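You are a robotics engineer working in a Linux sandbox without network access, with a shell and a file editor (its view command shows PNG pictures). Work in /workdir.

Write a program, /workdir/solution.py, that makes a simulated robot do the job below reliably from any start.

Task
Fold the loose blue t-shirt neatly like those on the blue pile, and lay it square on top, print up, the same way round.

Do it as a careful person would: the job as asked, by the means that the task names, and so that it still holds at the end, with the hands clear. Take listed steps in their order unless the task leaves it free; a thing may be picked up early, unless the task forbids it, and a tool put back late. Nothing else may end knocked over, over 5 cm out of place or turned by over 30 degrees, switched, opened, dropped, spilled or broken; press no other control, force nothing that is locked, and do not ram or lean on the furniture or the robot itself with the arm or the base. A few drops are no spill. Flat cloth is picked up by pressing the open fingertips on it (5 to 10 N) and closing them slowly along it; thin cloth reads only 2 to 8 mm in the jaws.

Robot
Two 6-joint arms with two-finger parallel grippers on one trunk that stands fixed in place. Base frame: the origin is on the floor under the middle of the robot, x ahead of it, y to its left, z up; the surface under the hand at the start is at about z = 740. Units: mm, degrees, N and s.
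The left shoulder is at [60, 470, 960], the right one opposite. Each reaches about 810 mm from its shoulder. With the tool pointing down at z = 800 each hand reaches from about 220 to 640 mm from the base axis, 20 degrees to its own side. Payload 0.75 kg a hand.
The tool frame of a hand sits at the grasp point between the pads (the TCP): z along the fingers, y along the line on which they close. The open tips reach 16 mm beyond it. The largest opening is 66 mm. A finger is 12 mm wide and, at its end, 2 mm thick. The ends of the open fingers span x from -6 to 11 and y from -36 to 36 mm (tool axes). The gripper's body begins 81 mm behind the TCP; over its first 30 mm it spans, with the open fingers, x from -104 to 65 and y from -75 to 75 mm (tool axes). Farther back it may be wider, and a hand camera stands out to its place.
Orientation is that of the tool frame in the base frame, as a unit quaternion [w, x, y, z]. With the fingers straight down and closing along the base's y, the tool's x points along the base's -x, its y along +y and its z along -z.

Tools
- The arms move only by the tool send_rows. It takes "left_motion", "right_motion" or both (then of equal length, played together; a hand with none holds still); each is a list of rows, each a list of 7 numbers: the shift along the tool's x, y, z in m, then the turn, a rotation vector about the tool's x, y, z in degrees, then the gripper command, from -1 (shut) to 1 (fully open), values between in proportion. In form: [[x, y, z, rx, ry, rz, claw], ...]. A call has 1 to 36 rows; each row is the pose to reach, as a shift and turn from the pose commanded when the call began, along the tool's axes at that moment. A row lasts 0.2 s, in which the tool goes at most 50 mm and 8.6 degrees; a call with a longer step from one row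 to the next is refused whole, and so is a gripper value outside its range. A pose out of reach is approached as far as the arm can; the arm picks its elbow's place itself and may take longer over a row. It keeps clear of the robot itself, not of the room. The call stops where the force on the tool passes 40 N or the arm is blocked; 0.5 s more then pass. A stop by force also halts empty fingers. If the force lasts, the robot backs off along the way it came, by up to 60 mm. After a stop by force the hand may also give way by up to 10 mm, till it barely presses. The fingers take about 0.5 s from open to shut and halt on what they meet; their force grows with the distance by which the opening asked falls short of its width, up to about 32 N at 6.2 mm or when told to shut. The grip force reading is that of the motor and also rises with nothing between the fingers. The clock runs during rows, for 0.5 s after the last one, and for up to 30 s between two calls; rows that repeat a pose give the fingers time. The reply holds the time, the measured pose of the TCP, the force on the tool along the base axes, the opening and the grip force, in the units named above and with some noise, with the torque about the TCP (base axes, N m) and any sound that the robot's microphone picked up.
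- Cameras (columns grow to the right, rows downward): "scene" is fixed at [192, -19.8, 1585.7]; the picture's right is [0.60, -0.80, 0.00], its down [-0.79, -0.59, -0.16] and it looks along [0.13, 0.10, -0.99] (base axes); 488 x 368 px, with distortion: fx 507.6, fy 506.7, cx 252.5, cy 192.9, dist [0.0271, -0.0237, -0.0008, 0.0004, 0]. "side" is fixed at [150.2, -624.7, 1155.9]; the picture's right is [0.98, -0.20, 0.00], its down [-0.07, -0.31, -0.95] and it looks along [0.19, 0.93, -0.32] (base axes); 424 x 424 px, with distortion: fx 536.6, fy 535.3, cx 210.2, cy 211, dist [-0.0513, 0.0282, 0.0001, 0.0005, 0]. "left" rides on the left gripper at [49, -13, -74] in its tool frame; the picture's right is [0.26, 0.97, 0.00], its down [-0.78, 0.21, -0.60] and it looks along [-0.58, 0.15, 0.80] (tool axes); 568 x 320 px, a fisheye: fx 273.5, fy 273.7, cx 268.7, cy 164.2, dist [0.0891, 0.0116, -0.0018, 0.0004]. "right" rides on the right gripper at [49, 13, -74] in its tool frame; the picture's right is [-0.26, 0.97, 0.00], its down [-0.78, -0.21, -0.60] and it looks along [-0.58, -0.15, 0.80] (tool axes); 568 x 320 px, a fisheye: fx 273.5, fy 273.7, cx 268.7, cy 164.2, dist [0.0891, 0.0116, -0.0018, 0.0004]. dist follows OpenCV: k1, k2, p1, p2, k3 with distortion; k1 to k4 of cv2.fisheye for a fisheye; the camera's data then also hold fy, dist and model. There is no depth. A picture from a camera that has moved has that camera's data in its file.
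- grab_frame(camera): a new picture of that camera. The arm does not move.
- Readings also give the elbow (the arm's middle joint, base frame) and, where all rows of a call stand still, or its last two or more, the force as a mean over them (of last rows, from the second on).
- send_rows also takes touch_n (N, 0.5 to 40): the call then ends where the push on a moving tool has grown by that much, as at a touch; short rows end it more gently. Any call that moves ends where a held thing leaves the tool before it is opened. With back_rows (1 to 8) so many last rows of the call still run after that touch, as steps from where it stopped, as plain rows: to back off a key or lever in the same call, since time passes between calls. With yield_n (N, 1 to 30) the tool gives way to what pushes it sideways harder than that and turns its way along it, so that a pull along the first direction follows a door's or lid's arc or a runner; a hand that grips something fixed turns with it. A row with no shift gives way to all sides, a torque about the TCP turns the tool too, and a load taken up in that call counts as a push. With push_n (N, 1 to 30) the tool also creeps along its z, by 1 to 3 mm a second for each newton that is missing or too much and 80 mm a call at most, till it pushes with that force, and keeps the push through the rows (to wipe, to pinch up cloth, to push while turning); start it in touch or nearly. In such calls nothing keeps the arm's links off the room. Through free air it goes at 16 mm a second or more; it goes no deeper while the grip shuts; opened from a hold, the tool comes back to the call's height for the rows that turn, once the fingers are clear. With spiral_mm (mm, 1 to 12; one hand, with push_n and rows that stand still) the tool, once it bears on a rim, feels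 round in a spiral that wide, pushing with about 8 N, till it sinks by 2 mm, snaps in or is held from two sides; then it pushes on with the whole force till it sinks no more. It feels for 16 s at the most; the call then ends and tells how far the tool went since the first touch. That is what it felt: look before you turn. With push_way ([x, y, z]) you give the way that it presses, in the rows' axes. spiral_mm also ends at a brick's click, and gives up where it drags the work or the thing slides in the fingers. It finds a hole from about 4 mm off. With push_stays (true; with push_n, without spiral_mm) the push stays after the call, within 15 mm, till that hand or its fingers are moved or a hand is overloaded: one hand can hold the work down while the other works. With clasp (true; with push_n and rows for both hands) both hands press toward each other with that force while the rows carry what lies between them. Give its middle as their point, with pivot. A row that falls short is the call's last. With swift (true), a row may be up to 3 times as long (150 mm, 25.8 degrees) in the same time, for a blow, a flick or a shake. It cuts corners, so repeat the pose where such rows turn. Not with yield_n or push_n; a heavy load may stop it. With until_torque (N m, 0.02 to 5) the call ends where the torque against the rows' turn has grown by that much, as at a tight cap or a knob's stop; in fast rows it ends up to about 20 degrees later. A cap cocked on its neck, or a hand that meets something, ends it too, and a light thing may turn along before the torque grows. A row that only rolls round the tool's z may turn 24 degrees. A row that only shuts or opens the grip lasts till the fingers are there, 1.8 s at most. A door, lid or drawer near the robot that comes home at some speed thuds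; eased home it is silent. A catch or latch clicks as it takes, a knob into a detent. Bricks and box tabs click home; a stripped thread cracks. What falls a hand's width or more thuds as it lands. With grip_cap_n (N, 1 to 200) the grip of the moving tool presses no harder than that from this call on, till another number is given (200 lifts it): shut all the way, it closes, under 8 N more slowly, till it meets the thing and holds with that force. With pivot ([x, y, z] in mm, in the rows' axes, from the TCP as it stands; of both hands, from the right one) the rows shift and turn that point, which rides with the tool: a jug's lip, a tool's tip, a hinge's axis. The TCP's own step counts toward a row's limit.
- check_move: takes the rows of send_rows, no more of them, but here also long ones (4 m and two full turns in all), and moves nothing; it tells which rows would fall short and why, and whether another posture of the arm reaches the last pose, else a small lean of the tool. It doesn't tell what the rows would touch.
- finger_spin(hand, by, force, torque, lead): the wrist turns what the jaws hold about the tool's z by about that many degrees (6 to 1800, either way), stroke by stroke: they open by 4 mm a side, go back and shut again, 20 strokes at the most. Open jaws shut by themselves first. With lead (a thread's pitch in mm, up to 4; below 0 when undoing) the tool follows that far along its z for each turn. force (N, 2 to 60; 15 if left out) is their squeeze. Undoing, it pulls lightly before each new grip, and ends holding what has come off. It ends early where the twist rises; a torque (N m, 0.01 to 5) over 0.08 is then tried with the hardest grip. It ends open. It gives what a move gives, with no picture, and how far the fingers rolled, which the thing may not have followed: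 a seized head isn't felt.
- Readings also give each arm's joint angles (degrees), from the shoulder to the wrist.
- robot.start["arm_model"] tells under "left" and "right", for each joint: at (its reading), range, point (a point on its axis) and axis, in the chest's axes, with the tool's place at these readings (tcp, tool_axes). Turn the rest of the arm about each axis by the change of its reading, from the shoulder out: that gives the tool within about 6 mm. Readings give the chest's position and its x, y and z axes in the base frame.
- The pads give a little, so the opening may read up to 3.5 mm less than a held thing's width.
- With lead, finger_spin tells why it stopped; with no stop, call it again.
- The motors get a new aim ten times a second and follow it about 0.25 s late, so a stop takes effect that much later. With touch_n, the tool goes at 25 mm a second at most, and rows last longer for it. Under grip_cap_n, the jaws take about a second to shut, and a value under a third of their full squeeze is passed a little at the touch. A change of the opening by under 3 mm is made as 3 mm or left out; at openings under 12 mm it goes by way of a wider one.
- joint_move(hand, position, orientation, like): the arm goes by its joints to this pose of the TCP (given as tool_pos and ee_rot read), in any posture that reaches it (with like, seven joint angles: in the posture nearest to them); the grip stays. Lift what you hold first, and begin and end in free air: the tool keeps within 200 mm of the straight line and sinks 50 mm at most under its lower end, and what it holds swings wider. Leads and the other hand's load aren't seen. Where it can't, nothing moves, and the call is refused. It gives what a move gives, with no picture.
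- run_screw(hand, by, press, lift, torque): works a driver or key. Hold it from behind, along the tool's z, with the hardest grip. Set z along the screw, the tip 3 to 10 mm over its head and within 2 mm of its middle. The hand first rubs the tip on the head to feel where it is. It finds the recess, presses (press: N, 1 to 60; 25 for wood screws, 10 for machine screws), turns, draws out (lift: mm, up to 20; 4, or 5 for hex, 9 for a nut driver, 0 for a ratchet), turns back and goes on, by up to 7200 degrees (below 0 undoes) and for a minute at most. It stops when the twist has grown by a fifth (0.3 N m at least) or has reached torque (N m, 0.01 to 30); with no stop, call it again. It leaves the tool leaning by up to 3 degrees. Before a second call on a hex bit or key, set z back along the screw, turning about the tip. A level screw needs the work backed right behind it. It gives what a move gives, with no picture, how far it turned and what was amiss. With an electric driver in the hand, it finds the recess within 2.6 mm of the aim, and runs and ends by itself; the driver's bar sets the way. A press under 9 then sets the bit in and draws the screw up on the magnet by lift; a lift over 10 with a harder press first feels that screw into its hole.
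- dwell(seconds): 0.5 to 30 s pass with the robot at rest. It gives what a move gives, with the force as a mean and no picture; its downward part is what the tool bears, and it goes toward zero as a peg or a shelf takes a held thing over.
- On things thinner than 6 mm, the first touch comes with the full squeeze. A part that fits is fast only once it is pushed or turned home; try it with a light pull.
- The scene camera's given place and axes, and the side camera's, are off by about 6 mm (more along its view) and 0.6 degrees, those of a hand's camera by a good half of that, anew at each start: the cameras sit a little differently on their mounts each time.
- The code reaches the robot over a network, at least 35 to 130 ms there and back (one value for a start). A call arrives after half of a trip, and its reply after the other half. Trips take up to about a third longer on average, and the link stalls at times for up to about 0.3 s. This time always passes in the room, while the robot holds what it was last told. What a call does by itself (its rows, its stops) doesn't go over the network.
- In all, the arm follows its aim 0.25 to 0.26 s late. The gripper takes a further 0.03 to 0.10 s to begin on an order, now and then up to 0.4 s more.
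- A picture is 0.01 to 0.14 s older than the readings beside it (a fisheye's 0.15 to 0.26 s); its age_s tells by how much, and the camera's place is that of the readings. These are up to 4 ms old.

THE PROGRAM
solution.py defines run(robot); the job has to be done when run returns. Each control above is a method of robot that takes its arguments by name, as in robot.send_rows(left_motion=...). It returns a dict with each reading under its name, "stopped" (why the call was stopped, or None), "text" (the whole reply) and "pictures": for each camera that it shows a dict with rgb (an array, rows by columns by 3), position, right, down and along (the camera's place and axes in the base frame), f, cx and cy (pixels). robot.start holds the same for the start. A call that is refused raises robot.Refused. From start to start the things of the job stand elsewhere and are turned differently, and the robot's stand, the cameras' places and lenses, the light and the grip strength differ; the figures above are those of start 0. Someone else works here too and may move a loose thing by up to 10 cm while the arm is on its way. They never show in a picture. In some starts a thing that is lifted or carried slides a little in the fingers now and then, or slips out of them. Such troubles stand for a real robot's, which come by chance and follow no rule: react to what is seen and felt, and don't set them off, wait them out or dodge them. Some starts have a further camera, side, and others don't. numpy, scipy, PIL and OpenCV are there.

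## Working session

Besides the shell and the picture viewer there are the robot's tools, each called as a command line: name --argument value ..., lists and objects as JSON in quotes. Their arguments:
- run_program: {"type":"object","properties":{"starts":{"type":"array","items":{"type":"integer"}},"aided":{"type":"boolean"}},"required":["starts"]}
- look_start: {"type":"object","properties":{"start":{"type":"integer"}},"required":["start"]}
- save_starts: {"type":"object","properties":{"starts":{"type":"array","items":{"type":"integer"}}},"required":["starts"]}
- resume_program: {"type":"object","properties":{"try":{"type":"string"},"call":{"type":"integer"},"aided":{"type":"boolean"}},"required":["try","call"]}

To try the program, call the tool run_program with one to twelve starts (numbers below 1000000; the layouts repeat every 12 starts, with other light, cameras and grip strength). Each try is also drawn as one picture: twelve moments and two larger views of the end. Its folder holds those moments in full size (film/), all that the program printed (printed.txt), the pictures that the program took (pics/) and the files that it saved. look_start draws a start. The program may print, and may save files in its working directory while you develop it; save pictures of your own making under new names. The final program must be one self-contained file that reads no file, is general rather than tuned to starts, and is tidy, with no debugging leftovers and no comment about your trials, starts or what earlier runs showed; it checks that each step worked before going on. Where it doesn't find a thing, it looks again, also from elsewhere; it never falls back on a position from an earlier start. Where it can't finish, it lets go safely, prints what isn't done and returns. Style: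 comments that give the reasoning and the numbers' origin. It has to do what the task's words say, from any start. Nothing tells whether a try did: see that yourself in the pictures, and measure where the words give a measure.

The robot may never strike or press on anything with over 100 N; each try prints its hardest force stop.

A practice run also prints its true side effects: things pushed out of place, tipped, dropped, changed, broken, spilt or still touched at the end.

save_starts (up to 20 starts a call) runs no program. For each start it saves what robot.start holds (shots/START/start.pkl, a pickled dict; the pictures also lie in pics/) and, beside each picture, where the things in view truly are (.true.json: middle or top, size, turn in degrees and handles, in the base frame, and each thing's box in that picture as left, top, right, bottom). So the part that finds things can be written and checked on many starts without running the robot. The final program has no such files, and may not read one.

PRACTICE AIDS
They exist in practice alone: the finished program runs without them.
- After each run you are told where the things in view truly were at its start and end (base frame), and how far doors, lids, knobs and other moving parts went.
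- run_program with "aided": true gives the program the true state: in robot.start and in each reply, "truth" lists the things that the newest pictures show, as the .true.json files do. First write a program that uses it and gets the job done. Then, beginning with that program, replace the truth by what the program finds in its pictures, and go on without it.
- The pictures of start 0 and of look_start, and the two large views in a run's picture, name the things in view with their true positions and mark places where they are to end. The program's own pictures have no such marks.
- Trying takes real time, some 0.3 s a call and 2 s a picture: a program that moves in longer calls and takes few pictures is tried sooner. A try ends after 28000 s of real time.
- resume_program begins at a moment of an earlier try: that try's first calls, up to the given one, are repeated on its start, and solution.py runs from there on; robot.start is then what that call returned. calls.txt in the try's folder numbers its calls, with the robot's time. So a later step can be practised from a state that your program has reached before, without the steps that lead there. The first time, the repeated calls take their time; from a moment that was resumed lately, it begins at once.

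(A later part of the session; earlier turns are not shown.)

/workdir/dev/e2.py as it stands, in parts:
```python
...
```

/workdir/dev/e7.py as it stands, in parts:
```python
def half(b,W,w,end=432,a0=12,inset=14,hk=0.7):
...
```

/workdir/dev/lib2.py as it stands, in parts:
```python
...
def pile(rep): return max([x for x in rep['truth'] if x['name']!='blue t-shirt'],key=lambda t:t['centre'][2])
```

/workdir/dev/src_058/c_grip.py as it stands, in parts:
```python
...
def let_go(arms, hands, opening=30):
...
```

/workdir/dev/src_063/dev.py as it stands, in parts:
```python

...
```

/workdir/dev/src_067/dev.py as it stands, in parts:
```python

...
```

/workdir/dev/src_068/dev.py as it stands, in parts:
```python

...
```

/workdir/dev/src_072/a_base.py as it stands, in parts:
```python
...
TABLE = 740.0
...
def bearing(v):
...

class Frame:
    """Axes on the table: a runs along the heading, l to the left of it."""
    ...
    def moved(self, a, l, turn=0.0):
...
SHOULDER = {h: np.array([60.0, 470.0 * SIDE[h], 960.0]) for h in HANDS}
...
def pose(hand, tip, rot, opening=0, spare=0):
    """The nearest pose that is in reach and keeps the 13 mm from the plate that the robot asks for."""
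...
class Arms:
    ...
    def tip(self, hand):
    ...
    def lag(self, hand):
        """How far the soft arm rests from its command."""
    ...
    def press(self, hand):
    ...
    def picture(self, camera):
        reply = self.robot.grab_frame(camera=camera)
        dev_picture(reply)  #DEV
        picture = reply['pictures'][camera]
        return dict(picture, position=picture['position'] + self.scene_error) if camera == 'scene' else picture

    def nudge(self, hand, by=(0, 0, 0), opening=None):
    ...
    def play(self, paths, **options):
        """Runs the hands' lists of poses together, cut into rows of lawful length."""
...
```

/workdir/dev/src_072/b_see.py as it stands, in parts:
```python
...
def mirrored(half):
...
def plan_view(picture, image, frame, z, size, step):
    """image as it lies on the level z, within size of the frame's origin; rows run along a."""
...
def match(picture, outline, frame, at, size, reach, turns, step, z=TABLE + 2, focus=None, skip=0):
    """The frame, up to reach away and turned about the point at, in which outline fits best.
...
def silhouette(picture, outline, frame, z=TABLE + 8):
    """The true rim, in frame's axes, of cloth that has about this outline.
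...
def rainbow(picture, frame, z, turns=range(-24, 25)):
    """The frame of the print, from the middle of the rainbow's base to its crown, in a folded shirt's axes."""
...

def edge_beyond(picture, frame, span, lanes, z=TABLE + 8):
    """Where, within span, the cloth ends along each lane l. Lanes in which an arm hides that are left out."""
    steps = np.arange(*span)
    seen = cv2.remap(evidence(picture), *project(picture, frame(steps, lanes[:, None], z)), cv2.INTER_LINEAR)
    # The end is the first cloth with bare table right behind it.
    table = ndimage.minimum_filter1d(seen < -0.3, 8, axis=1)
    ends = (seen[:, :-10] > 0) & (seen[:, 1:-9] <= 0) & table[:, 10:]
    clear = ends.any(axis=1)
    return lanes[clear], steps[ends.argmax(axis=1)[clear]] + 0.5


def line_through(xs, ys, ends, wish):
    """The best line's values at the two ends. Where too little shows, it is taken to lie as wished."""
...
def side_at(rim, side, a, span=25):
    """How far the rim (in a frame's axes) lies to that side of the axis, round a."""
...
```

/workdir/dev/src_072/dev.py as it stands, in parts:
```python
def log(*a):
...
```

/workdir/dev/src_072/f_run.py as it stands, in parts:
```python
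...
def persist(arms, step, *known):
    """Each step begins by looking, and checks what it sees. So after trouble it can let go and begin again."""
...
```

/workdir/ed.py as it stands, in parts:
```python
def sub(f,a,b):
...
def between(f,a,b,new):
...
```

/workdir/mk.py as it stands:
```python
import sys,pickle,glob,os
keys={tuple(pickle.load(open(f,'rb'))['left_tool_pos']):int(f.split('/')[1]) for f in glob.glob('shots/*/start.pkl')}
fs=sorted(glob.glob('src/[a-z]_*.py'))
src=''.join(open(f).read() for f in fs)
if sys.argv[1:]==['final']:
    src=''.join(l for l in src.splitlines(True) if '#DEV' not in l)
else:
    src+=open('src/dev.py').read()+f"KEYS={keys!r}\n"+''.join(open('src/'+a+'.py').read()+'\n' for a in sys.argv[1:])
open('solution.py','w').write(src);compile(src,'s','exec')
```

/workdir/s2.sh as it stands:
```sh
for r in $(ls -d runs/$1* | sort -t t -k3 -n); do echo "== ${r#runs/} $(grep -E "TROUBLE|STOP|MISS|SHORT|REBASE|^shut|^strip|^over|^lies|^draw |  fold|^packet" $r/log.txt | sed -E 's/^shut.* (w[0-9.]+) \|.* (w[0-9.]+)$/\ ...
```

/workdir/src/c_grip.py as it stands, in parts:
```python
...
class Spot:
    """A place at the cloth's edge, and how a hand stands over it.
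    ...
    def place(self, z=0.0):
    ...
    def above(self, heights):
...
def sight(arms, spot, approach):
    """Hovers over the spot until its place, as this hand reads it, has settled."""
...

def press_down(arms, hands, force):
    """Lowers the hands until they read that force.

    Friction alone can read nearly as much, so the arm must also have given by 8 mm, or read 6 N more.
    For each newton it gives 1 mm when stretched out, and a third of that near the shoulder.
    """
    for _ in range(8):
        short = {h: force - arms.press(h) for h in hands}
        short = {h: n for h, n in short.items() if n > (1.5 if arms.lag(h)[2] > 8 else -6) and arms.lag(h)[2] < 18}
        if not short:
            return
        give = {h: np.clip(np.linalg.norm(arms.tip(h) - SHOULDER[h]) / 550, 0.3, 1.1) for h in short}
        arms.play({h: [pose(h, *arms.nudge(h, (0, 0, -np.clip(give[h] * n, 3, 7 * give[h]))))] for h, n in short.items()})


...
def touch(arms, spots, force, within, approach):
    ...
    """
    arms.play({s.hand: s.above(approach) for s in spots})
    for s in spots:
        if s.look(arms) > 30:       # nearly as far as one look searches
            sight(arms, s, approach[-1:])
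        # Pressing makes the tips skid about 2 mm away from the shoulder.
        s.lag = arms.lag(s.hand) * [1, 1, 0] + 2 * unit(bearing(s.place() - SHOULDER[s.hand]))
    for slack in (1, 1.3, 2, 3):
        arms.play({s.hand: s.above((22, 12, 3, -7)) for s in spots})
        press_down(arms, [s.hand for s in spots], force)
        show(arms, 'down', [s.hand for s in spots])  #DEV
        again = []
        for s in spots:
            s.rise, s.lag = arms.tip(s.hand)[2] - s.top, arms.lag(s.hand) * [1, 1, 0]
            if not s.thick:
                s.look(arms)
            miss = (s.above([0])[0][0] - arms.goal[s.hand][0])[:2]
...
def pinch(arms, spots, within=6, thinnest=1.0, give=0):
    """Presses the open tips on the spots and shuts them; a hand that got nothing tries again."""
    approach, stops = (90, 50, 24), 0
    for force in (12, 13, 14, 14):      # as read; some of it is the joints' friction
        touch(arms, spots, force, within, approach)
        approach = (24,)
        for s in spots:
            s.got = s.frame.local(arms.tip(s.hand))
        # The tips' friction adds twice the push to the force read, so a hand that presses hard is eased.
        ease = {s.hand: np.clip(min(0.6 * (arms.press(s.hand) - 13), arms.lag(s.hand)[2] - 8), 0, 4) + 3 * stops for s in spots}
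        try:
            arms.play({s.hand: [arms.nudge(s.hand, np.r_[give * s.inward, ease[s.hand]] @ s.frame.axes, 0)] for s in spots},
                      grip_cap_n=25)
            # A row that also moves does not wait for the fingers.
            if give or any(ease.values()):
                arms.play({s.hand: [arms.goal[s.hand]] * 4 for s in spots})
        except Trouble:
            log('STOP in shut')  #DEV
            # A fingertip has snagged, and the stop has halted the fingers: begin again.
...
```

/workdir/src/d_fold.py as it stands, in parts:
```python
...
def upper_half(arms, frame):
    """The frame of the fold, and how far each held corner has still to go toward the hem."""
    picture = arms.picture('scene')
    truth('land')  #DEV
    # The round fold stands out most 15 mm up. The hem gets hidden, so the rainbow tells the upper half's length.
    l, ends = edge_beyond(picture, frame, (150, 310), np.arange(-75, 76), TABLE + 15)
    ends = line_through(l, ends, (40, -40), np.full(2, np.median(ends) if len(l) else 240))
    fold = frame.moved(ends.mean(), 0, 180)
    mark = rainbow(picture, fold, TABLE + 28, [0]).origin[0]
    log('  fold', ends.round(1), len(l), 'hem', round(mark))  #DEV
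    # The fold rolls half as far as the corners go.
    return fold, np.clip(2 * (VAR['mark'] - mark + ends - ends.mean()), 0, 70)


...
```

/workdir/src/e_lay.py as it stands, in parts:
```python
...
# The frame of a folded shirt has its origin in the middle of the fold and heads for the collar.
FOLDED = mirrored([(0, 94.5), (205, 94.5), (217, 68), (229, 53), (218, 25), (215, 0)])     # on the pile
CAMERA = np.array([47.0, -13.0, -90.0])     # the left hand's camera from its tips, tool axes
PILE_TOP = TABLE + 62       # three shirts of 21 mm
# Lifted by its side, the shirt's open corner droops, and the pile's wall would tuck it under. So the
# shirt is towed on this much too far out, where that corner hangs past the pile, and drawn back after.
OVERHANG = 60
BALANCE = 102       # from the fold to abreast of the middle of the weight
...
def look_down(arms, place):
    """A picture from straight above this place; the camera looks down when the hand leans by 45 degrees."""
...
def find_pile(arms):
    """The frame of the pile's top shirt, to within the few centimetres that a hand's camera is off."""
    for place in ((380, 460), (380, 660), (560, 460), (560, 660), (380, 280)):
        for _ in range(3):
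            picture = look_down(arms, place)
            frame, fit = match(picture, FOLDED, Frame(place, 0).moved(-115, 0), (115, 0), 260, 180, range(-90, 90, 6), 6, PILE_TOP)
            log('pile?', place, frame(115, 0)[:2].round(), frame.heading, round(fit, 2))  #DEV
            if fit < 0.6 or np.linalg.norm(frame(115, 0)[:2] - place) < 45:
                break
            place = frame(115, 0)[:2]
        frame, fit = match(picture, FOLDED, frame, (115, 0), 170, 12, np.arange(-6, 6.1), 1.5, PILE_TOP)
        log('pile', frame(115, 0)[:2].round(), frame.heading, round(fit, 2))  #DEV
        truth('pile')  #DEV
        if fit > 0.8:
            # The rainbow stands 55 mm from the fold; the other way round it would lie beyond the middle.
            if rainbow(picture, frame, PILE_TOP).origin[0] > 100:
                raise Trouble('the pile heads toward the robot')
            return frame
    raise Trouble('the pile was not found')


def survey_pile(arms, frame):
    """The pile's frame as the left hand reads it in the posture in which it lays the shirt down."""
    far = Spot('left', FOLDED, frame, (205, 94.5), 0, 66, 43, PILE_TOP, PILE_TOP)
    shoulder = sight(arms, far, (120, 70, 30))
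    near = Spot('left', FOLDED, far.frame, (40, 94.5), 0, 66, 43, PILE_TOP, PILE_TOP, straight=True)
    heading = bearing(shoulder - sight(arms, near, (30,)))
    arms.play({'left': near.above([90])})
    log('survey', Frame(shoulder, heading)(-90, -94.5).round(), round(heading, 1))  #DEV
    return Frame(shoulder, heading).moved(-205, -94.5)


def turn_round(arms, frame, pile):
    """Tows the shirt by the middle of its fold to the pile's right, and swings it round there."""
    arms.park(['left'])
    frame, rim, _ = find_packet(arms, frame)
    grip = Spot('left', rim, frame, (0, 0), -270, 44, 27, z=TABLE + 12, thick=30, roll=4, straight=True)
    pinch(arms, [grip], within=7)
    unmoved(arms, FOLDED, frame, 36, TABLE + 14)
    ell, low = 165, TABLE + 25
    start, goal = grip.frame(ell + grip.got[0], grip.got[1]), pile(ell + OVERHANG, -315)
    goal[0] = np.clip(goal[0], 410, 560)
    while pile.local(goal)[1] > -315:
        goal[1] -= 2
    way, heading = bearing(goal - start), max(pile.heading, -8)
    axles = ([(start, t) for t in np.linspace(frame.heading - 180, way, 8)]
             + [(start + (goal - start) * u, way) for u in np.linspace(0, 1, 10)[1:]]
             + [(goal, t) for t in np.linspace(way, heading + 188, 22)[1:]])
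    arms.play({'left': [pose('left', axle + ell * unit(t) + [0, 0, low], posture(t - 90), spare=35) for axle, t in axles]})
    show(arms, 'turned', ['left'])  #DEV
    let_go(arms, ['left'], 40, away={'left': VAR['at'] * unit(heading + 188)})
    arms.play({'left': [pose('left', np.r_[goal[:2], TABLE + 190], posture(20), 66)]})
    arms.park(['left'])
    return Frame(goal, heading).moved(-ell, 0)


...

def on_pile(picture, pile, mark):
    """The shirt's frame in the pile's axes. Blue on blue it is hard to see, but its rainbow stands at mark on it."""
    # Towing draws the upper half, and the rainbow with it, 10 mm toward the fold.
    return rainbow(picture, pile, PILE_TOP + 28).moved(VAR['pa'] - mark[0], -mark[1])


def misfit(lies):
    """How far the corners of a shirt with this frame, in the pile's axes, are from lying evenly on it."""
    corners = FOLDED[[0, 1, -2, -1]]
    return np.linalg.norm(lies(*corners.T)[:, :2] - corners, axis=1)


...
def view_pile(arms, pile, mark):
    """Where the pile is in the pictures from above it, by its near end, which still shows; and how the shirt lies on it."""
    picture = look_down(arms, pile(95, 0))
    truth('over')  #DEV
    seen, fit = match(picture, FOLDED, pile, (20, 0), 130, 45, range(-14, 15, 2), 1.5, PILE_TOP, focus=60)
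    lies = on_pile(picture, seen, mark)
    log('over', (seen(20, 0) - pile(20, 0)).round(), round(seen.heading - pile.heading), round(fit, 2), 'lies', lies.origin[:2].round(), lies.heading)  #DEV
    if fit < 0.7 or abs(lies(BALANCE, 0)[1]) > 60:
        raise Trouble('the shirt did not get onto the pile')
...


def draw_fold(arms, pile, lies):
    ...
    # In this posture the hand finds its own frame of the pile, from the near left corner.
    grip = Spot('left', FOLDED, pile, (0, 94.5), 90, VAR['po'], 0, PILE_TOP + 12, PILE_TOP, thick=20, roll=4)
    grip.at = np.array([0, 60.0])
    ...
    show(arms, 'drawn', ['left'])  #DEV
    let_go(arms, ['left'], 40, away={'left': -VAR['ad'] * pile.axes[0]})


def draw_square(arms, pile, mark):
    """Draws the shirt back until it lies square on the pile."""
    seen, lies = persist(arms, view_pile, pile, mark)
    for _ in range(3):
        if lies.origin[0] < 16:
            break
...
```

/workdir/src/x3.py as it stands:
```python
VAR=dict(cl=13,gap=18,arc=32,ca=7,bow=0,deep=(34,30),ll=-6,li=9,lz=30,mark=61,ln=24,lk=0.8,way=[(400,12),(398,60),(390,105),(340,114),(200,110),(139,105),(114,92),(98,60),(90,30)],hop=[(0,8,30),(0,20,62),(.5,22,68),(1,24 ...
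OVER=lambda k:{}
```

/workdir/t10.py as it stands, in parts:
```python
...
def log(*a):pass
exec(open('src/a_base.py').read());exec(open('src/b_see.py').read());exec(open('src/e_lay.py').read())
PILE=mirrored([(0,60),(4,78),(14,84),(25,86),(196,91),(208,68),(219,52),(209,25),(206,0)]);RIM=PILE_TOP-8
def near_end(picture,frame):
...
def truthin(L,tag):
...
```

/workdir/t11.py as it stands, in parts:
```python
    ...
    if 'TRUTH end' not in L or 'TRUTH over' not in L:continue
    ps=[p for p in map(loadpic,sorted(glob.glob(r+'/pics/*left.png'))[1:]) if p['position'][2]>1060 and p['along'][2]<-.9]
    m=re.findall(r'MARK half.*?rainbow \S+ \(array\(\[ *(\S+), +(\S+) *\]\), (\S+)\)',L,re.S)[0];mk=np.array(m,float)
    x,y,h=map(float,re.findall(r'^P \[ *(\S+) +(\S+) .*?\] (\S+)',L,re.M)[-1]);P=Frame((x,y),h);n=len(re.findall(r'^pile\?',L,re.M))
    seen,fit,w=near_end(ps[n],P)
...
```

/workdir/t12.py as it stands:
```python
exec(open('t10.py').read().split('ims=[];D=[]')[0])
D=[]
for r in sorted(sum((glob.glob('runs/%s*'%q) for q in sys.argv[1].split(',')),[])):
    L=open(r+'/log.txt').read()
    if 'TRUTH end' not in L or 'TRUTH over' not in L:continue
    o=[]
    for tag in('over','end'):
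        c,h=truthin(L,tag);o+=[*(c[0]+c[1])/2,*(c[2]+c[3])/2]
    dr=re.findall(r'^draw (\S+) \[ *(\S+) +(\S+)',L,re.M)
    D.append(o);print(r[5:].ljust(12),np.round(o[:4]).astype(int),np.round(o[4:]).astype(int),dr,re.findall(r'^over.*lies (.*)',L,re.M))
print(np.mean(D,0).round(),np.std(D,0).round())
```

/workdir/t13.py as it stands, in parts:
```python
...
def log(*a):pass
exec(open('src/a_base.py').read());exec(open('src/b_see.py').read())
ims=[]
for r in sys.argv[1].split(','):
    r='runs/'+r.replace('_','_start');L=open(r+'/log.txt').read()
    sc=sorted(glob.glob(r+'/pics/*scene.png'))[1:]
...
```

View /workdir/m.png

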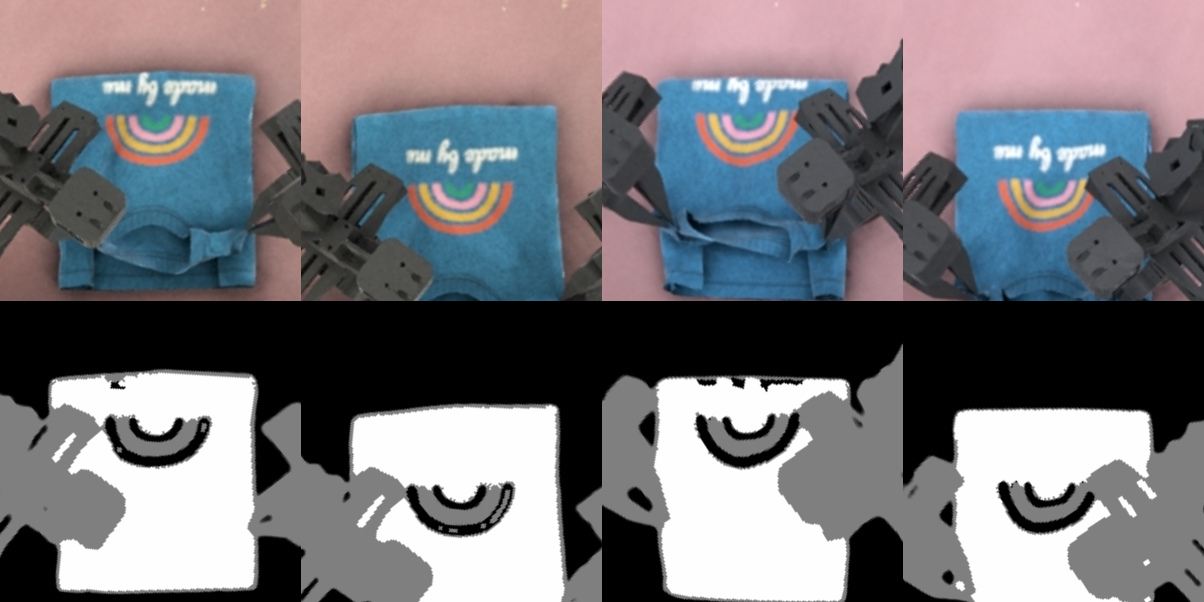

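```bash
cd /workdir && cp -r src dev/src_073 && cat > /tmp/e.py <<'EOF'
from ed import *
sub('b_see.py','''def edge_beyond(picture, frame, span, lanes, z=TABLE + 8):
    """Where, within span, the cloth ends along each lane l. Lanes in which an arm hides that are left out."""''','''def edge_beyond(picture, frame, span, lanes, z=TABLE + 8, last=False):
    """Where, within span, the cloth first or last ends along each lane l. Lanes that an arm hides are left out."""''')
sub('b_see.py','''    # The end is the first cloth with bare table right behind it.
''','''    # An end is cloth with bare table right behind it.
''')
sub('b_see.py','''    return lanes[clear], steps[ends.argmax(axis=1)[clear]] + 0.5''','''    found = ends.cumsum(axis=1).argmax(axis=1) if last else ends.argmax(axis=1)
    return lanes[clear], steps[found[clear]] + 0.5''')
sub('d_fold.py','''    # The round fold stands out most 15 mm up. The hem gets hidden, so the rainbow tells the upper half's length.
    l, ends = edge_beyond(picture, frame, (150, 310), np.arange(-75, 76), TABLE + 15)
''','''    # The round fold stands out most 15 mm up. The rainbow before it has colours like the table's.
    l, ends = edge_beyond(picture, frame, (150, 320), np.arange(-75, 76), TABLE + 15, last=True)
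    l, ends = l[ends > ends.max(initial=0) - 25], ends[ends > ends.max(initial=0) - 25]
''')
sub('d_fold.py','''    mark = rainbow(picture, fold''','''    # The hem gets hidden, so the rainbow tells the upper half's length.
    mark = rainbow(picture, fold''')
# stiff postures
sub('c_grip.py','''def press_down(arms, hands, force):
    """Lowers the hands until they read that force.

    Friction alone can read nearly as much, so the arm must also have given by 8 mm, or read 6 N more.
    For each newton it gives 1 mm when stretched out, and a third of that near the shoulder.
    """
    for _ in range(8):''','''def softness(hand, tip):
    """For each newton an arm gives 1 mm when stretched out, and a third of that near the shoulder."""
    return np.clip(np.linalg.norm((tip - SHOULDER[hand])[:2]) / 520, 0.3, 1.1)


def press_down(arms, hands, force):
    """Lowers the hands until they read that force.

    Friction alone can read nearly as much, so the arm must also have given by 8 mm, or read 6 N more.
    """
    for _ in range(12):''')
sub('c_grip.py','''        give = {h: np.clip(np.linalg.norm(arms.tip(h) - SHOULDER[h]) / 550, 0.3, 1.1) for h in short}
        arms.play({h: [pose(h, *arms.nudge(h, (0, 0, -np.clip(give[h] * n, 3, 7 * give[h]))))] for h, n in short.items()})''','''        arms.play({h: [pose(h, *arms.nudge(h, (0, 0, -softness(h, arms.tip(h)) * np.clip(n, 3.5, 7))))] for h, n in short.items()})''')
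sub('c_grip.py','''s.above((22, 12, 3, -7)) for s in spots''','''s.above((22, 12, 3, -7 * softness(s.hand, s.place()))) for s in spots''')
sub('c_grip.py','''        ease = {s.hand: np.clip(min(0.6 * (arms.press(s.hand) - 13), arms.lag(s.hand)[2] - 8), 0, 4) + 3 * stops for s in spots}
''','''        ease = {s.hand: np.clip(min(0.6 * (arms.press(s.hand) - 13), arms.lag(s.hand)[2] - 8 * softness(s.hand, s.place())), 0, 4)
                + 3 * stops for s in spots}
''')
# the pile's own outline
sub('e_lay.py','''FOLDED = mirrored([(0, 94.5), (205, 94.5), (217, 68), (229, 53), (218, 25), (215, 0)])     # on the pile
''','''FOLDED = mirrored([(0, 94.5), (205, 94.5), (217, 68), (229, 53), (218, 25), (215, 0)])
# The shirts on the pile have rounder corners, and their rims stand out most 8 mm under their tops.
PILE = mirrored([(0, 60), (4, 78), (14, 84), (25, 86), (196, 91), (208, 68), (219, 52), (209, 25), (206, 0)])
''')
sub('e_lay.py','''PILE_TOP = TABLE + 62       # three shirts of 21 mm
''','''PILE_TOP = TABLE + 62       # three shirts of 21 mm
PILE_RIM = PILE_TOP - 8
''')
sub('e_lay.py','OVERHANG = 60','OVERHANG = 52')
sub('e_lay.py','match(picture, FOLDED, Frame(place, 0).moved(-115, 0), (115, 0), 260, 180, range(-90, 90, 6), 6, PILE_TOP)','match(picture, PILE, Frame(place, 0).moved(-115, 0), (115, 0), 260, 180, range(-90, 90, 6), 6, PILE_RIM)')
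sub('e_lay.py','match(picture, FOLDED, frame, (115, 0), 170, 12, np.arange(-6, 6.1), 1.5, PILE_TOP)','match(picture, PILE, frame, (115, 0), 170, 12, np.arange(-6, 6.1), 1.5, PILE_RIM)')
between('e_lay.py','''    far = Spot('left', FOLDED, frame, (205, 94.5)''','''def turn_round''','''    far = Spot('left', PILE, frame, (196, 91), 0, 66, 43, PILE_TOP, PILE_RIM)
    shoulder = sight(arms, far, (120, 70, 30))
    near = Spot('left', PILE, far.frame, (40, 86.5), 0, 66, 43, PILE_TOP, PILE_RIM, straight=True)
    heading = bearing(shoulder - sight(arms, near, (30,))) - bearing(far.edge - near.edge)
    arms.play({'left': near.above([90])})
    log('survey', Frame(shoulder, heading)(-86, -91).round(), round(heading, 1))  #DEV
    return Frame(shoulder, heading).moved(*-far.edge)


''')
between('e_lay.py','''def on_pile''','''def misfit''','''def on_pile(picture, pile, mark):
    """The shirt's frame in the pile's axes. Blue on blue it is hard to see, but its rainbow stands at mark on it."""
    # Towing draws the upper half, and the rainbow with it, 4 mm toward the fold and as far to the left.
    return rainbow(picture, pile, PILE_TOP + 28).moved(4 - mark[0], -4 - mark[1])


''')
between('e_lay.py','''    seen, fit = match(picture, FOLDED, pile, (20, 0)''','''    lies = on_pile(picture, seen, mark)''','''    seen, fit = match(picture, PILE, pile, (15, 0), 130, 45, range(-14, 15, 2), 1.5, PILE_RIM, focus=50)
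    # The shirt on top draws that fit aside, so the bare end's own edges settle it.
    for _ in range(2):
        rim = silhouette(picture, PILE, seen, PILE_RIM)
        end = rim[(abs(rim[:, 1]) < 60) & (rim[:, 0] < 30)]
        right, left = line_through(end[:, 1], end[:, 0], (-60, 60), np.zeros(2))
        aside = (side_at(rim, 1, 22, 8) - side_at(rim, -1, 22, 8)) / 2
        seen = seen.moved((left + right) / 2, aside, bearing((120, right - left)))
''')
sub('e_lay.py','''    grip = Spot('left', FOLDED, pile, (0, 94.5), 90, VAR['po'], 0, PILE_TOP + 12, PILE_TOP, thick=20, roll=4)''','''    grip = Spot('left', PILE, pile, (4, 80), 90, VAR['po'], 0, PILE_TOP + 12, PILE_RIM, thick=20, roll=4)''')
sub('e_lay.py','''    let_go(arms, ['left'], 40, away={'left': -VAR['ad'] * pile.axes[0]})''','''    let_go(arms, ['left'], 40, 55, away={'left': -VAR['ad'] * pile.axes[0]})''')
sub('e_lay.py','''    seen, lies = persist(arms, view_pile, pile, mark)
''','''    seen, lies = persist(arms, view_pile, pile, mark)
    look_down(arms, pile(190, 0))  #DEV
''')
sub('x3.py','pa=4,pl=11','pl=7')
sub('x3.py','fin=6','fin=3')
EOF
python /tmp/e.py && cat ed.py && sed -n '/^def view_pile/,/^def draw_square/p' src/e_lay.py
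```

```text
def sub(f,a,b):
    s=open('/workdir/src/'+f).read();assert s.count(a)==1,(f,a,s.count(a));open('/workdir/src/'+f,'w').write(s.replace(a,b))
def between(f,a,b,new):
    s=open('/workdir/src/'+f).read();i=s.index(a);j=s.index(b,i) if b else len(s);open('/workdir/src/'+f,'w').write(s[:i]+new+s[j:])
def view_pile(arms, pile, mark):
    """Where the pile is in the pictures from above it, by its near end, which still shows; and how the shirt lies on it."""
    picture = look_down(arms, pile(95, 0))
    truth('over')  #DEV
    seen, fit = match(picture, PILE, pile, (15, 0), 130, 45, range(-14, 15, 2), 1.5, PILE_RIM, focus=50)
    # The shirt on top draws that fit aside, so the bare end's own edges settle it.
    for _ in range(2):
        rim = silhouette(picture, PILE, seen, PILE_RIM)
        end = rim[(abs(rim[:, 1]) < 60) & (rim[:, 0] < 30)]
        right, left = line_through(end[:, 1], end[:, 0], (-60, 60), np.zeros(2))
        aside = (side_at(rim, 1, 22, 8) - side_at(rim, -1, 22, 8)) / 2
        seen = seen.moved((left + right) / 2, aside, bearing((120, right - left)))
    lies = on_pile(picture, seen, mark)
    log('over', (seen(20, 0) - pile(20, 0)).round(), round(seen.heading - pile.heading), round(fit, 2), 'lies', lies.origin[:2].round(), lies.heading)  #DEV
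    if fit < 0.7 or abs(lies(BALANCE, 0)[1]) > 60:
        raise Trouble('the shirt did not get onto the pile')
    return seen, lies


def draw_fold(arms, pile, lies):
    """Draws the shirt by its fold toward the pile's."""
    l, pull = best_draw(lies)
    log('draw', l, pull.round())  #DEV
    # In this posture the hand finds its own frame of the pile, from the near left corner.
    grip = Spot('left', PILE, pile, (4, 80), 90, VAR['po'], 0, PILE_TOP + 12, PILE_RIM, thick=20, roll=4)
    grip.at = np.array([0, 60.0])
    sight(arms, grip, (90, 50, 24))
    # The side that was towed lies thicker, which puts the middle of the drag 11 mm to the left.
    grip.edge, grip.straight, grip.at = np.array([0, 45.0]), True, lies(VAR['pb'] - VAR['po'] / 2, l + VAR['pl'])[:2]
    pinch(arms, [grip], within=7)
    arms.play({'left': [pose('left', grip.frame(*(grip.got + u * pull[:2]), grip.top + grip.rise + 14), grip.rot)
                        for u in np.linspace(0, 1, 6)]})
    show(arms, 'drawn', ['left'])  #DEV
    let_go(arms, ['left'], 40, 55, away={'left': -VAR['ad'] * pile.axes[0]})


def draw_square(arms, pile, mark):
```

```bash
cd /workdir && cat > t14.py <<'EOF'
import glob,cv2,numpy as np,re,sys,ast
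from geo import *
def log(*a):pass
exec(open('src/a_base.py').read());exec(open('src/b_see.py').read());exec(open('src/e_lay.py').read())
ims=[];E=(float(sys.argv[2]),80)
for r in sys.argv[1].split(','):
    r='runs/'+r.replace('_','_start');L=open(r+'/log.txt').read()
    al=list(map(loadpic,sorted(glob.glob(r+'/pics/*left.png'))[1:]))
    hi=[i for i,p in enumerate(al) if p['position'][2]>1060 and p['along'][2]<-.9]
    x,y,h=map(float,re.findall(r'^P \[ *(\S+) +(\S+) .*?\] (\S+)',L,re.M)[-1]);P=Frame((x,y),h);n=len(re.findall(r'^pile\?',L,re.M))
    i=hi[n]+1
    while al[i]['position'][2]>1060:i+=1
    row=[]
    for p in al[i:i+2]:
        F=P
        for _ in range(2):F,fit=match(p,PILE,F,E,80,36,range(-12,13,2),1,z=PILE_RIM,focus=40)
        im=np.ascontiguousarray(plan_view(p,np.ascontiguousarray(p['rgb'][:,:,::-1]),F.moved(20,40),PILE_RIM,100,.8)[0][::-1,::-1])
        cv2.polylines(im,[np.round(np.c_[140-PILE[:,1],120-PILE[:,0]]/.8).astype('i4')],1,(0,255,255));cv2.putText(im,r[5:]+' %.2f %d'%(fit,F.heading-h),(3,14),0,0.45,(0,255,255),1);row.append(im)
    ims.append(np.vstack(row))
cv2.imwrite('m.png',np.hstack(ims))
EOF
python t14.py 073_34,073_36,073_37,073_38,073_40,073_41 4
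```

```text
(no output)
```

View /workdir/m.png

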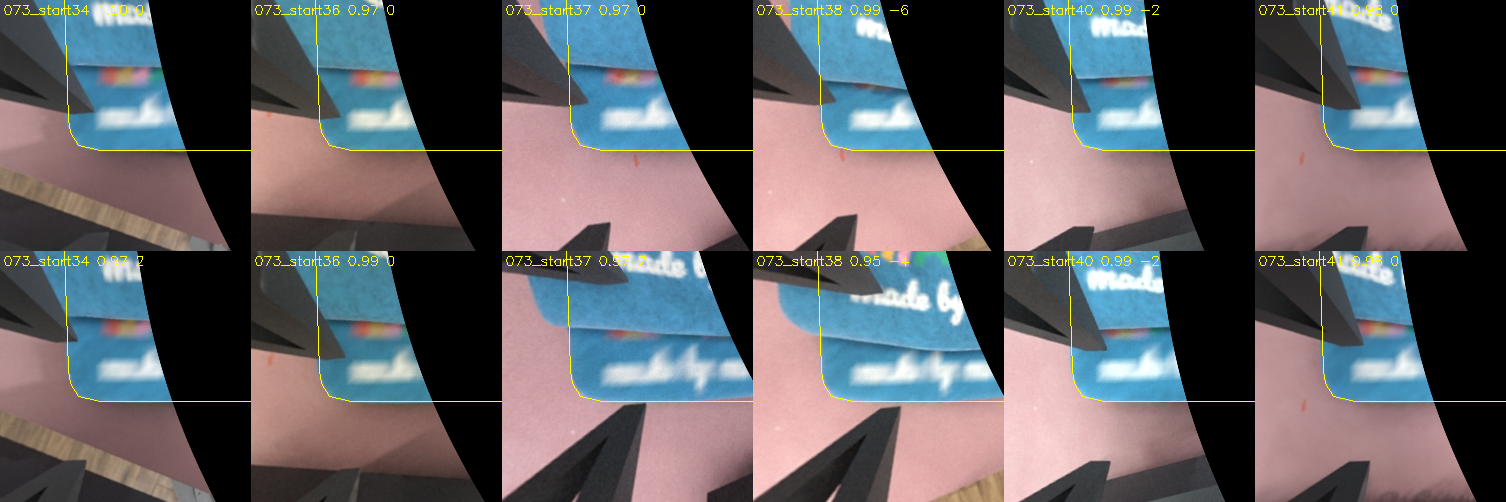

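```bash
cd /workdir && python mk.py x3
```

```text
(no output)
```

run_program --starts '[39,43,44,45,52,54]' --aided true

```text
start 39: the program ran to its end; ended at 176 s after 127 calls; force stops 0; side effects: none; picture: runs/074_start39/film.png
truly, at the start (base frame, mm): blue t-shirt middle [438.0, 28.0, 742.0], its own corners (two of the hem, then the upper outer ends) [[197.0, -123.0, 742.0], [218.0, 209.0, 742.0], [569.0, 273.0, 743.0], [537.0, -231.0, 743.0]], the middle of its top edge [641.0, 16.0, 742.0], 100% lying open; folded blue t-shirt middle [375.0, 505.0, 792.0], turned -114.0 degrees; folded blue t-shirt middle [382.0, 501.0, 771.0], turned -113.0 degrees
truly, at the end (base frame, mm): blue t-shirt middle [363.0, 515.0, 815.0], its own corners (two of the hem, then the upper outer ends) [[468.0, 525.0, 808.0], [420.0, 403.0, 808.0], [395.0, 525.0, 813.0], [381.0, 501.0, 807.0]], the middle of its top edge [464.0, 481.0, 809.0], 28% lying open; folded blue t-shirt middle [378.0, 512.0, 792.0], turned -111.0 degrees; folded blue t-shirt middle [383.0, 501.0, 771.0], turned -113.0 degrees

start 43: the program ran to its end; ended at 180 s after 128 calls; force stops 0; side effects: none; picture: runs/074_start43/film.png
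truly, at the start (base frame, mm): blue t-shirt middle [430.0, 41.0, 742.0], its own corners (two of the hem, then the upper outer ends) [[189.0, -111.0, 742.0], [209.0, 221.0, 742.0], [561.0, 285.0, 743.0], [529.0, -218.0, 743.0]], the middle of its top edge [632.0, 28.0, 742.0], 100% lying open; folded blue t-shirt middle [377.0, 410.0, 792.0], turned -80.0 degrees; folded blue t-shirt middle [389.0, 415.0, 771.0], turned -79.0 degrees; folded blue t-shirt middle [382.0, 419.0, 750.0], turned -82.0 degrees
truly, at the end (base frame, mm): blue t-shirt middle [366.0, 421.0, 815.0], its own corners (two of the hem, then the upper outer ends) [[447.0, 516.0, 807.0], [482.0, 372.0, 808.0], [387.0, 463.0, 812.0], [385.0, 430.0, 807.0]], the middle of its top edge [467.0, 441.0, 810.0], 27% lying open; folded blue t-shirt middle [376.0, 411.0, 792.0], turned -79.0 degrees; folded blue t-shirt middle [389.0, 415.0, 771.0], turned -79.0 degrees; folded blue t-shirt middle [382.0, 419.0, 750.0], turned -82.0 degrees

start 44: the program ran to its end; ended at 179 s after 126 calls; force stops 0; side effects: none; picture: runs/074_start44/film.png
truly, at the start (base frame, mm): blue t-shirt middle [428.0, -39.0, 742.0], its own corners (two of the hem, then the upper outer ends) [[205.0, -217.0, 742.0], [188.0, 115.0, 742.0], [530.0, 219.0, 743.0], [556.0, -285.0, 743.0]], the middle of its top edge [631.0, -28.0, 742.0], 100% lying open; folded blue t-shirt middle [408.0, 385.0, 792.0], turned -69.0 degrees; folded blue t-shirt middle [419.0, 384.0, 771.0], turned -67.0 degrees; folded blue t-shirt middle [412.0, 388.0, 750.0], turned -70.0 degrees
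truly, at the end (base frame, mm): blue t-shirt middle [391.0, 392.0, 816.0], its own corners (two of the hem, then the upper outer ends) [[440.0, 499.0, 808.0], [509.0, 374.0, 808.0], [400.0, 371.0, 809.0], [432.0, 393.0, 822.0]], the middle of its top edge [481.0, 445.0, 811.0], 28% lying open; folded blue t-shirt middle [403.0, 398.0, 792.0], turned -63.0 degrees; folded blue t-shirt middle [419.0, 384.0, 771.0], turned -67.0 degrees; folded blue t-shirt middle [412.0, 389.0, 750.0], turned -70.0 degrees

start 45: the program ran to its end; ended at 184 s after 133 calls; force stops 0; side effects: none; picture: runs/074_start45/film.png
truly, at the start (base frame, mm): blue t-shirt middle [451.0, 53.0, 742.0], its own corners (two of the hem, then the upper outer ends) [[223.0, -119.0, 742.0], [216.0, 214.0, 742.0], [560.0, 308.0, 743.0], [572.0, -197.0, 742.0]], the middle of its top edge [654.0, 58.0, 742.0], 100% lying open; folded blue t-shirt middle [388.0, 442.0, 792.0], turned -78.0 degrees; folded blue t-shirt middle [400.0, 447.0, 771.0], turned -77.0 degrees; folded blue t-shirt middle [393.0, 452.0, 750.0], turned -80.0 degrees
truly, at the end (base frame, mm): blue t-shirt middle [368.0, 437.0, 815.0], its own corners (two of the hem, then the upper outer ends) [[450.0, 519.0, 807.0], [478.0, 371.0, 807.0], [392.0, 478.0, 816.0], [372.0, 437.0, 807.0]], the middle of its top edge [471.0, 469.0, 807.0], 28% lying open; folded blue t-shirt middle [386.0, 447.0, 792.0], turned -76.0 degrees; folded blue t-shirt middle [399.0, 447.0, 771.0], turned -77.0 degrees; folded blue t-shirt middle [393.0, 452.0, 750.0], turned -80.0 degrees

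start 52: the program ran to its end; ended at 194 s after 133 calls; force stops 0; side effects: none; picture: runs/074_start52/film.png
truly, at the start (base frame, mm): blue t-shirt middle [451.0, 41.0, 742.0], its own corners (two of the hem, then the upper outer ends) [[212.0, -115.0, 742.0], [228.0, 218.0, 742.0], [578.0, 287.0, 743.0], [554.0, -217.0, 743.0]], the middle of its top edge [654.0, 31.0, 742.0], 100% lying open
truly, at the end (base frame, mm): blue t-shirt middle [320.0, 483.0, 815.0], its own corners (two of the hem, then the upper outer ends) [[431.0, 528.0, 808.0], [396.0, 385.0, 809.0], [355.0, 502.0, 807.0], [306.0, 517.0, 807.0]], the middle of its top edge [428.0, 461.0, 807.0], 29% lying open; folded blue t-shirt middle [341.0, 480.0, 792.0], turned -101.0 degrees; folded blue t-shirt middle [347.0, 460.0, 771.0], turned -105.0 degrees; folded blue t-shirt middle [343.0, 469.0, 750.0], turned -108.0 degrees

start 54: the program ran to its end; ended at 178 s after 129 calls; force stops 0; side effects: none; picture: runs/074_start54/film.png
truly, at the start (base frame, mm): blue t-shirt middle [444.0, -66.0, 742.0], its own corners (two of the hem, then the upper outer ends) [[216.0, -238.0, 742.0], [209.0, 95.0, 742.0], [553.0, 189.0, 743.0], [565.0, -316.0, 743.0]], the middle of its top edge [647.0, -62.0, 742.0], 100% lying open
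truly, at the end (base frame, mm): blue t-shirt middle [382.0, 490.0, 815.0], its own corners (two of the hem, then the upper outer ends) [[440.0, 588.0, 808.0], [499.0, 477.0, 808.0], [398.0, 509.0, 813.0], [431.0, 486.0, 819.0]], the middle of its top edge [474.0, 535.0, 818.0], 27% lying open; folded blue t-shirt middle [396.0, 500.0, 792.0], turned -67.0 degrees; folded blue t-shirt middle [409.0, 496.0, 771.0], turned -69.0 degrees; folded blue t-shirt middle [402.0, 501.0, 750.0], turned -72.0 degrees
```

```bash
cd /workdir && sh s2.sh 074; python t12.py 074; python e2.py 074 6
```

```text
== 074_start39 w2.6;w3.6;W[185, 184, 184, 183, 186] ;w4.6;W[184, 185, 184, 184, 186] ;w4.0,w3.0;f246,247 h 42;f227,225 h 58;P[225 202];P[225 202];w3.6;P[226 208];w10.2;over [58 10] -4.0;draw -5 [-58 -12 0];w7.3;lies [-10 -5] -1.0 [ 9 11 14 12];
== 074_start43 w2.4;w2.4;W[186, 185, 183, 181, 186] ;w5.3;W[180, 184, 184, 182, 187] ;w2.0,w3.2;f228,229 h 57;f224,224 h 60;REBASE left [ 0 -5 -9] 1.6604119795131353;P[221 197];P[222 197];w3.7;P[231 192];w8.3;over [66 15] 5.0;draw -30 [-68 -18 0];w3.2;lies [-11 9] 1.0 [15 18 15 13];
== 074_start44 w2.3;w2.3;W[188, 185, 184, 185, 189] ;w4.9;W[184, 187, 188, 187, 189] ;w3.6,w3.1;f243,244 h 36;f221,223 h 64;P[228 203];P[229 203];w3.4;P[226 201];w8.6;over [43 8] -1.0;draw -10 [-43 -6 0];w3.4;lies [-14 -12] 5.0 [25 23 9 13];
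== 074_start45 w2.5;w3.2;W[180, 181, 176, 177, 178] ;w4.7;W[177, 183, 180, 178, 179] ;w3.2,w4.0;f238,239 h 54;f230,229 h 62;P[230 200];P[230 200];w3.2;P[227 196];w8.3;over [59 16] -2.0;draw -15 [-59 -12 0];w3.6;lies [-18 -1] 1.0 [20 20 17 17];
== 074_start52 w3.1;w2.3;W[187, 189, 187, 184, 186] ;w3.4;W[188, 191, 189, 186, 185] ;w3.3,w2.8;f242,241 h 36;f214,217 h 60;P[226 203];P[226 204];w4.5;P[219 214];w8.7;over [67 -6] 5.0;draw -5 [-68 6 0];w3.9;SHORT ["left hand out of reach, approached as far as the arm can: row 6 (row 6: the arm would meet the robot's body; short by 4.0 ;SHORT ["left hand out of reach, approached as far as the arm can: row 3 (row 3: the arm would meet the robot's body; short by 6.0 ;SHORT ["left hand out of reach, approached as far as the arm can: row 1 (row 1: the arm would meet the robot's body; short by 23.0;SHORT ["left hand out of reach, approached as far as the arm can: row 1 (row 1: the arm would meet the robot's body; short by 27.0;SHORT ["left hand out of reach, approached as far as the arm can: row 1 (row 1: the arm would meet the robot's body; short by 35.0;lies [-11 3] -1.0 [10 9 13 13];
== 074_start54 w3.2;w2.9;W[189, 190, 189, 184, 186] ;w3.5;W[186, 192, 193, 185, 186] ;w2.6,w2.6;f248,252 h 40;f229,228 h 62;P[234 209];P[235 208];w3.5;P[237 201];w9.3;over [64 20] -6.0;draw -10 [-63 -18 0];w3.5;lies [-14 -5] 3.0 [19 20 11 10];
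074_start39  [ 65   7 257   8] [  1  -5 193  -5] [('-5', '-58.', '-12.')] ['[58. 10.] -4.0']
074_start43  [ 86  15 257  32] [ 14   2 212  18] [('-30', '-68.', '-18.')] ['[66. 15.] 5.0']
074_start44  [ 57  -1 251  14] [  3  -9 202   4] [('-10', '-43.', '-6.')] ['[43.  8.] -1.0']
074_start45  [ 69   7 250  -1] [ -3  -8 186 -12] [('-15', '-59.', '-12.')] ['[59. 16.] -2.0']
074_start52  [ 70 -12 256   7] [ -3  -4 191 -17] [('-5', '-68.', '6.')] ['[67. -6.] 5.0']
074_start54  [ 72  12 258  -4] [  1  -9 200  -2] [('-10', '-63.', '-18.')] ['[64. 20.] -6.0']
[ 70.   5. 255.   9.   2.  -6. 197.  -2.] [ 9.  9.  3. 12.  6.  4.  9. 11.]
074_start39 drag [0. 8.] 3 corners [[-1, -95], [4, 84], [198, -104], [188, 95]] yaw -2 hem [[194, 44], [193, -87]] neck [206.   2.] top 842
074_start43 drag [-1.  1.] 1 corners [[18, -83], [9, 88], [220, -76], [204, 111]] yaw 3 hem [[204, 90], [211, -59]] neck [210.  12.] top 843
074_start44 drag [ 1. 14.] 6 corners [[7, -99], [-1, 81], [207, -93], [197, 102]] yaw 3 hem [[193, 73], [198, -70]] neck [205.   6.] top 846
074_start45 drag [-1.  5.] 2 corners [[-7, -98], [1, 82], [189, -115], [183, 92]] yaw -2 hem [[194, 54], [185, -96]] neck [202.   1.] top 843
074_start52 drag [-0. 12.] 5 corners [[-6, -93], [-1, 85], [185, -116], [197, 82]] yaw -2 hem [[194, 64], [187, -83]] neck [204.  -2.] top 847
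074_start54 drag [0. 5.] 3 corners [[4, -99], [-3, 80], [208, -95], [191, 91]] yaw 2 hem [[189, 64], [200, -61]] neck [200.   2.] top 846
```

View /workdir/m.png

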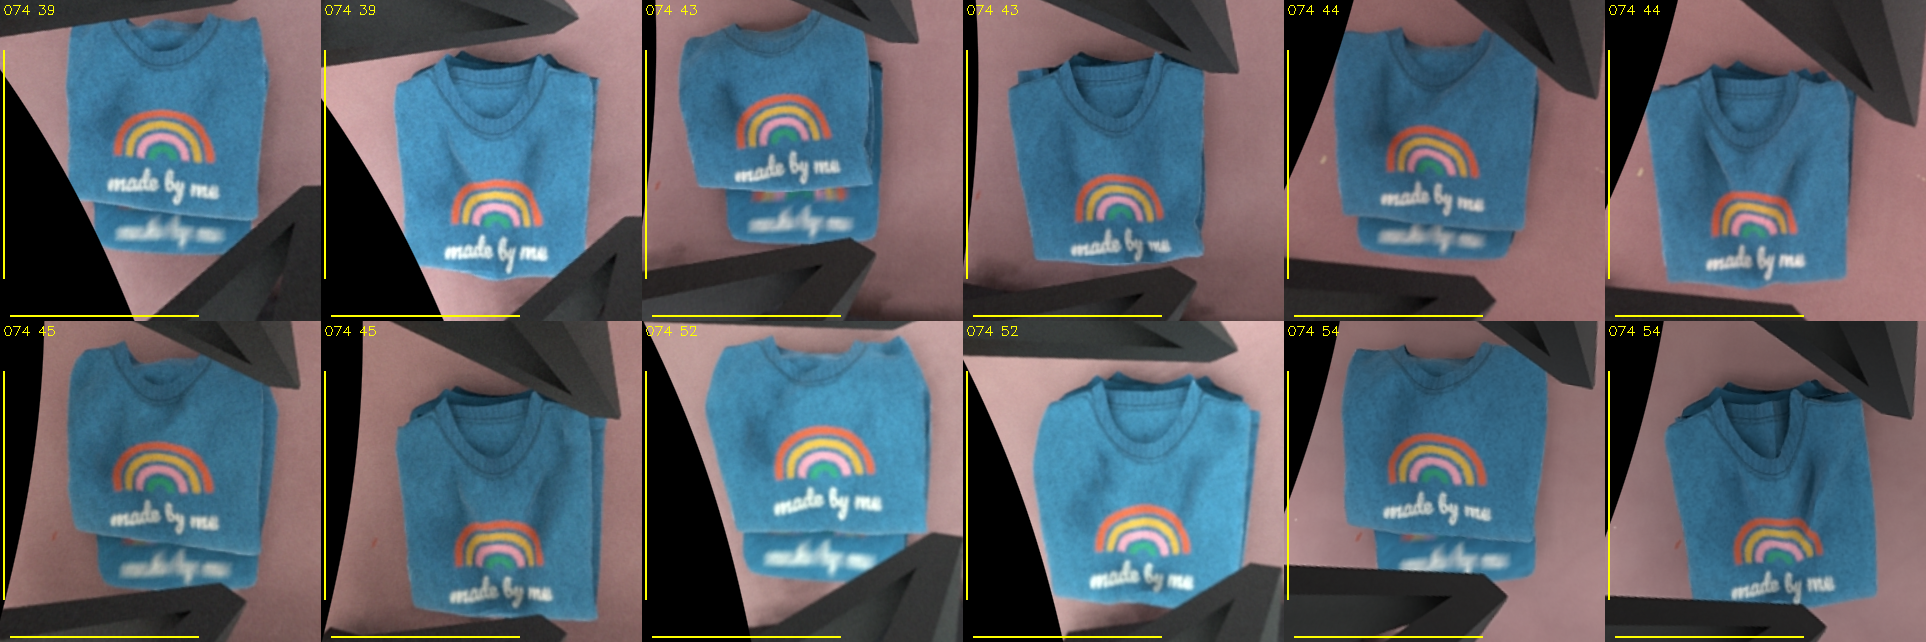

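```bash
cd /workdir && cat > t15.py <<'EOF'
exec(open('t10.py').read().split('ims=[];D=[]')[0])
D=[]
for r in sorted(sum((glob.glob('runs/%s*'%q) for q in sys.argv[1].split(',')),[])):
    L=open(r+'/log.txt').read()
    if 'TRUTH end' not in L or 'TRUTH over' not in L:continue
    ps=[p for p in map(loadpic,sorted(glob.glob(r+'/pics/*left.png'))[1:]) if p['position'][2]>1060 and p['along'][2]<-.9]
    mk=np.array(re.findall(r'MARK half.*?rainbow \S+ \(array\(\[ *(\S+), +(\S+) *\]',L,re.S)[0],float)
    x,y,h=map(float,re.findall(r'^P \[ *(\S+) +(\S+) .*?\] (\S+)',L,re.M)[-1]);P=Frame((x,y),h);n=len(re.findall(r'^pile\?',L,re.M))
    seen,fit,w=near_end(ps[n],P);out=[]
    for tag,p in(('over',ps[n+1]),('end',ps[-1]))[not r[5:8]>='074':]:
        b=rainbow(p,seen,PILE_TOP+28).moved(4-mk[0],-4-mk[1]);c,h=truthin(L,tag)
        tn=(c[0]+c[1])/2;tf=(c[2]+c[3])/2
        rim=silhouette(p,FOLDED,Frame(seen(*b.origin[:2]),seen.heading+b.heading),PILE_TOP+10)
        s=[[side_at(rim,k,a,20) for k in(1,-1)] for a in (30,165)]
        near,far=[b(a,(q[0]-q[1])/2)[1] for a,q in zip((30,165),s)]
        t=lambda u:tn[1]+(tf[1]-tn[1])*u/195
        out+=[b(30,0)[1]-t(30),near-t(30),b(165,0)[1]-t(165),far-t(165),sum(s[0]),sum(s[1])]
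    D.append(out[-6:]);print(r[5:].ljust(12),np.round(out).astype(int).reshape(-1,6).tolist())
print(np.mean(D,0).round(1),np.std(D,0).round(1))
EOF
python t15.py 072,073,074
```

```text
072_start24  [[-15, -4, -20, -23, 183, 196]]
072_start27  [[8, 6, -16, 3, 193, 201]]
072_start29  [[1, -1, -24, -13, 189, 196]]
072_start33  [[11, 5, -5, 8, 198, 211]]
072_start34  [[-4, 0, -1, -5, 182, 218]]
073_start34  [[-7, -4, 4, -2, 184, 210]]
073_start36  [[-17, -5, -17, -9, 195, 203]]
073_start37  [[-13, -5, -8, -8, 173, 207]]
073_start38  [[2, 5, -2, 2, 184, 201]]
073_start40  [[16, 11, 8, 15, 192, 220]]
073_start41  [[-6, -2, 0, 1, 200, 218]]
074_start39  [[6, 6, -4, 1, 198, 198], [4, 5, -1, 8, 189, 208]]
074_start43  [[0, -3, 2, 9, 190, 95], [3, 2, -2, 3, 174, 200]]
074_start44  [[8, 5, -5, -5, 190, 200], [2, 8, 4, 10, 187, 211]]
074_start45  [[12, 5, 10, 9, 199, 197], [9, 4, 14, 10, 192, 211]]
074_start52  [[10, 8, 4, -20, 209, 134], [10, 12, 17, 18, 191, 228]]
074_start54  [[1, -1, 0, -10, 197, 167], [3, -2, 5, 3, 193, 205]]
[  0.4   2.1  -2.7   1.2 188.2 208.4] [ 9.3  5.4 11.2 10.2  7.3  8.6]
```

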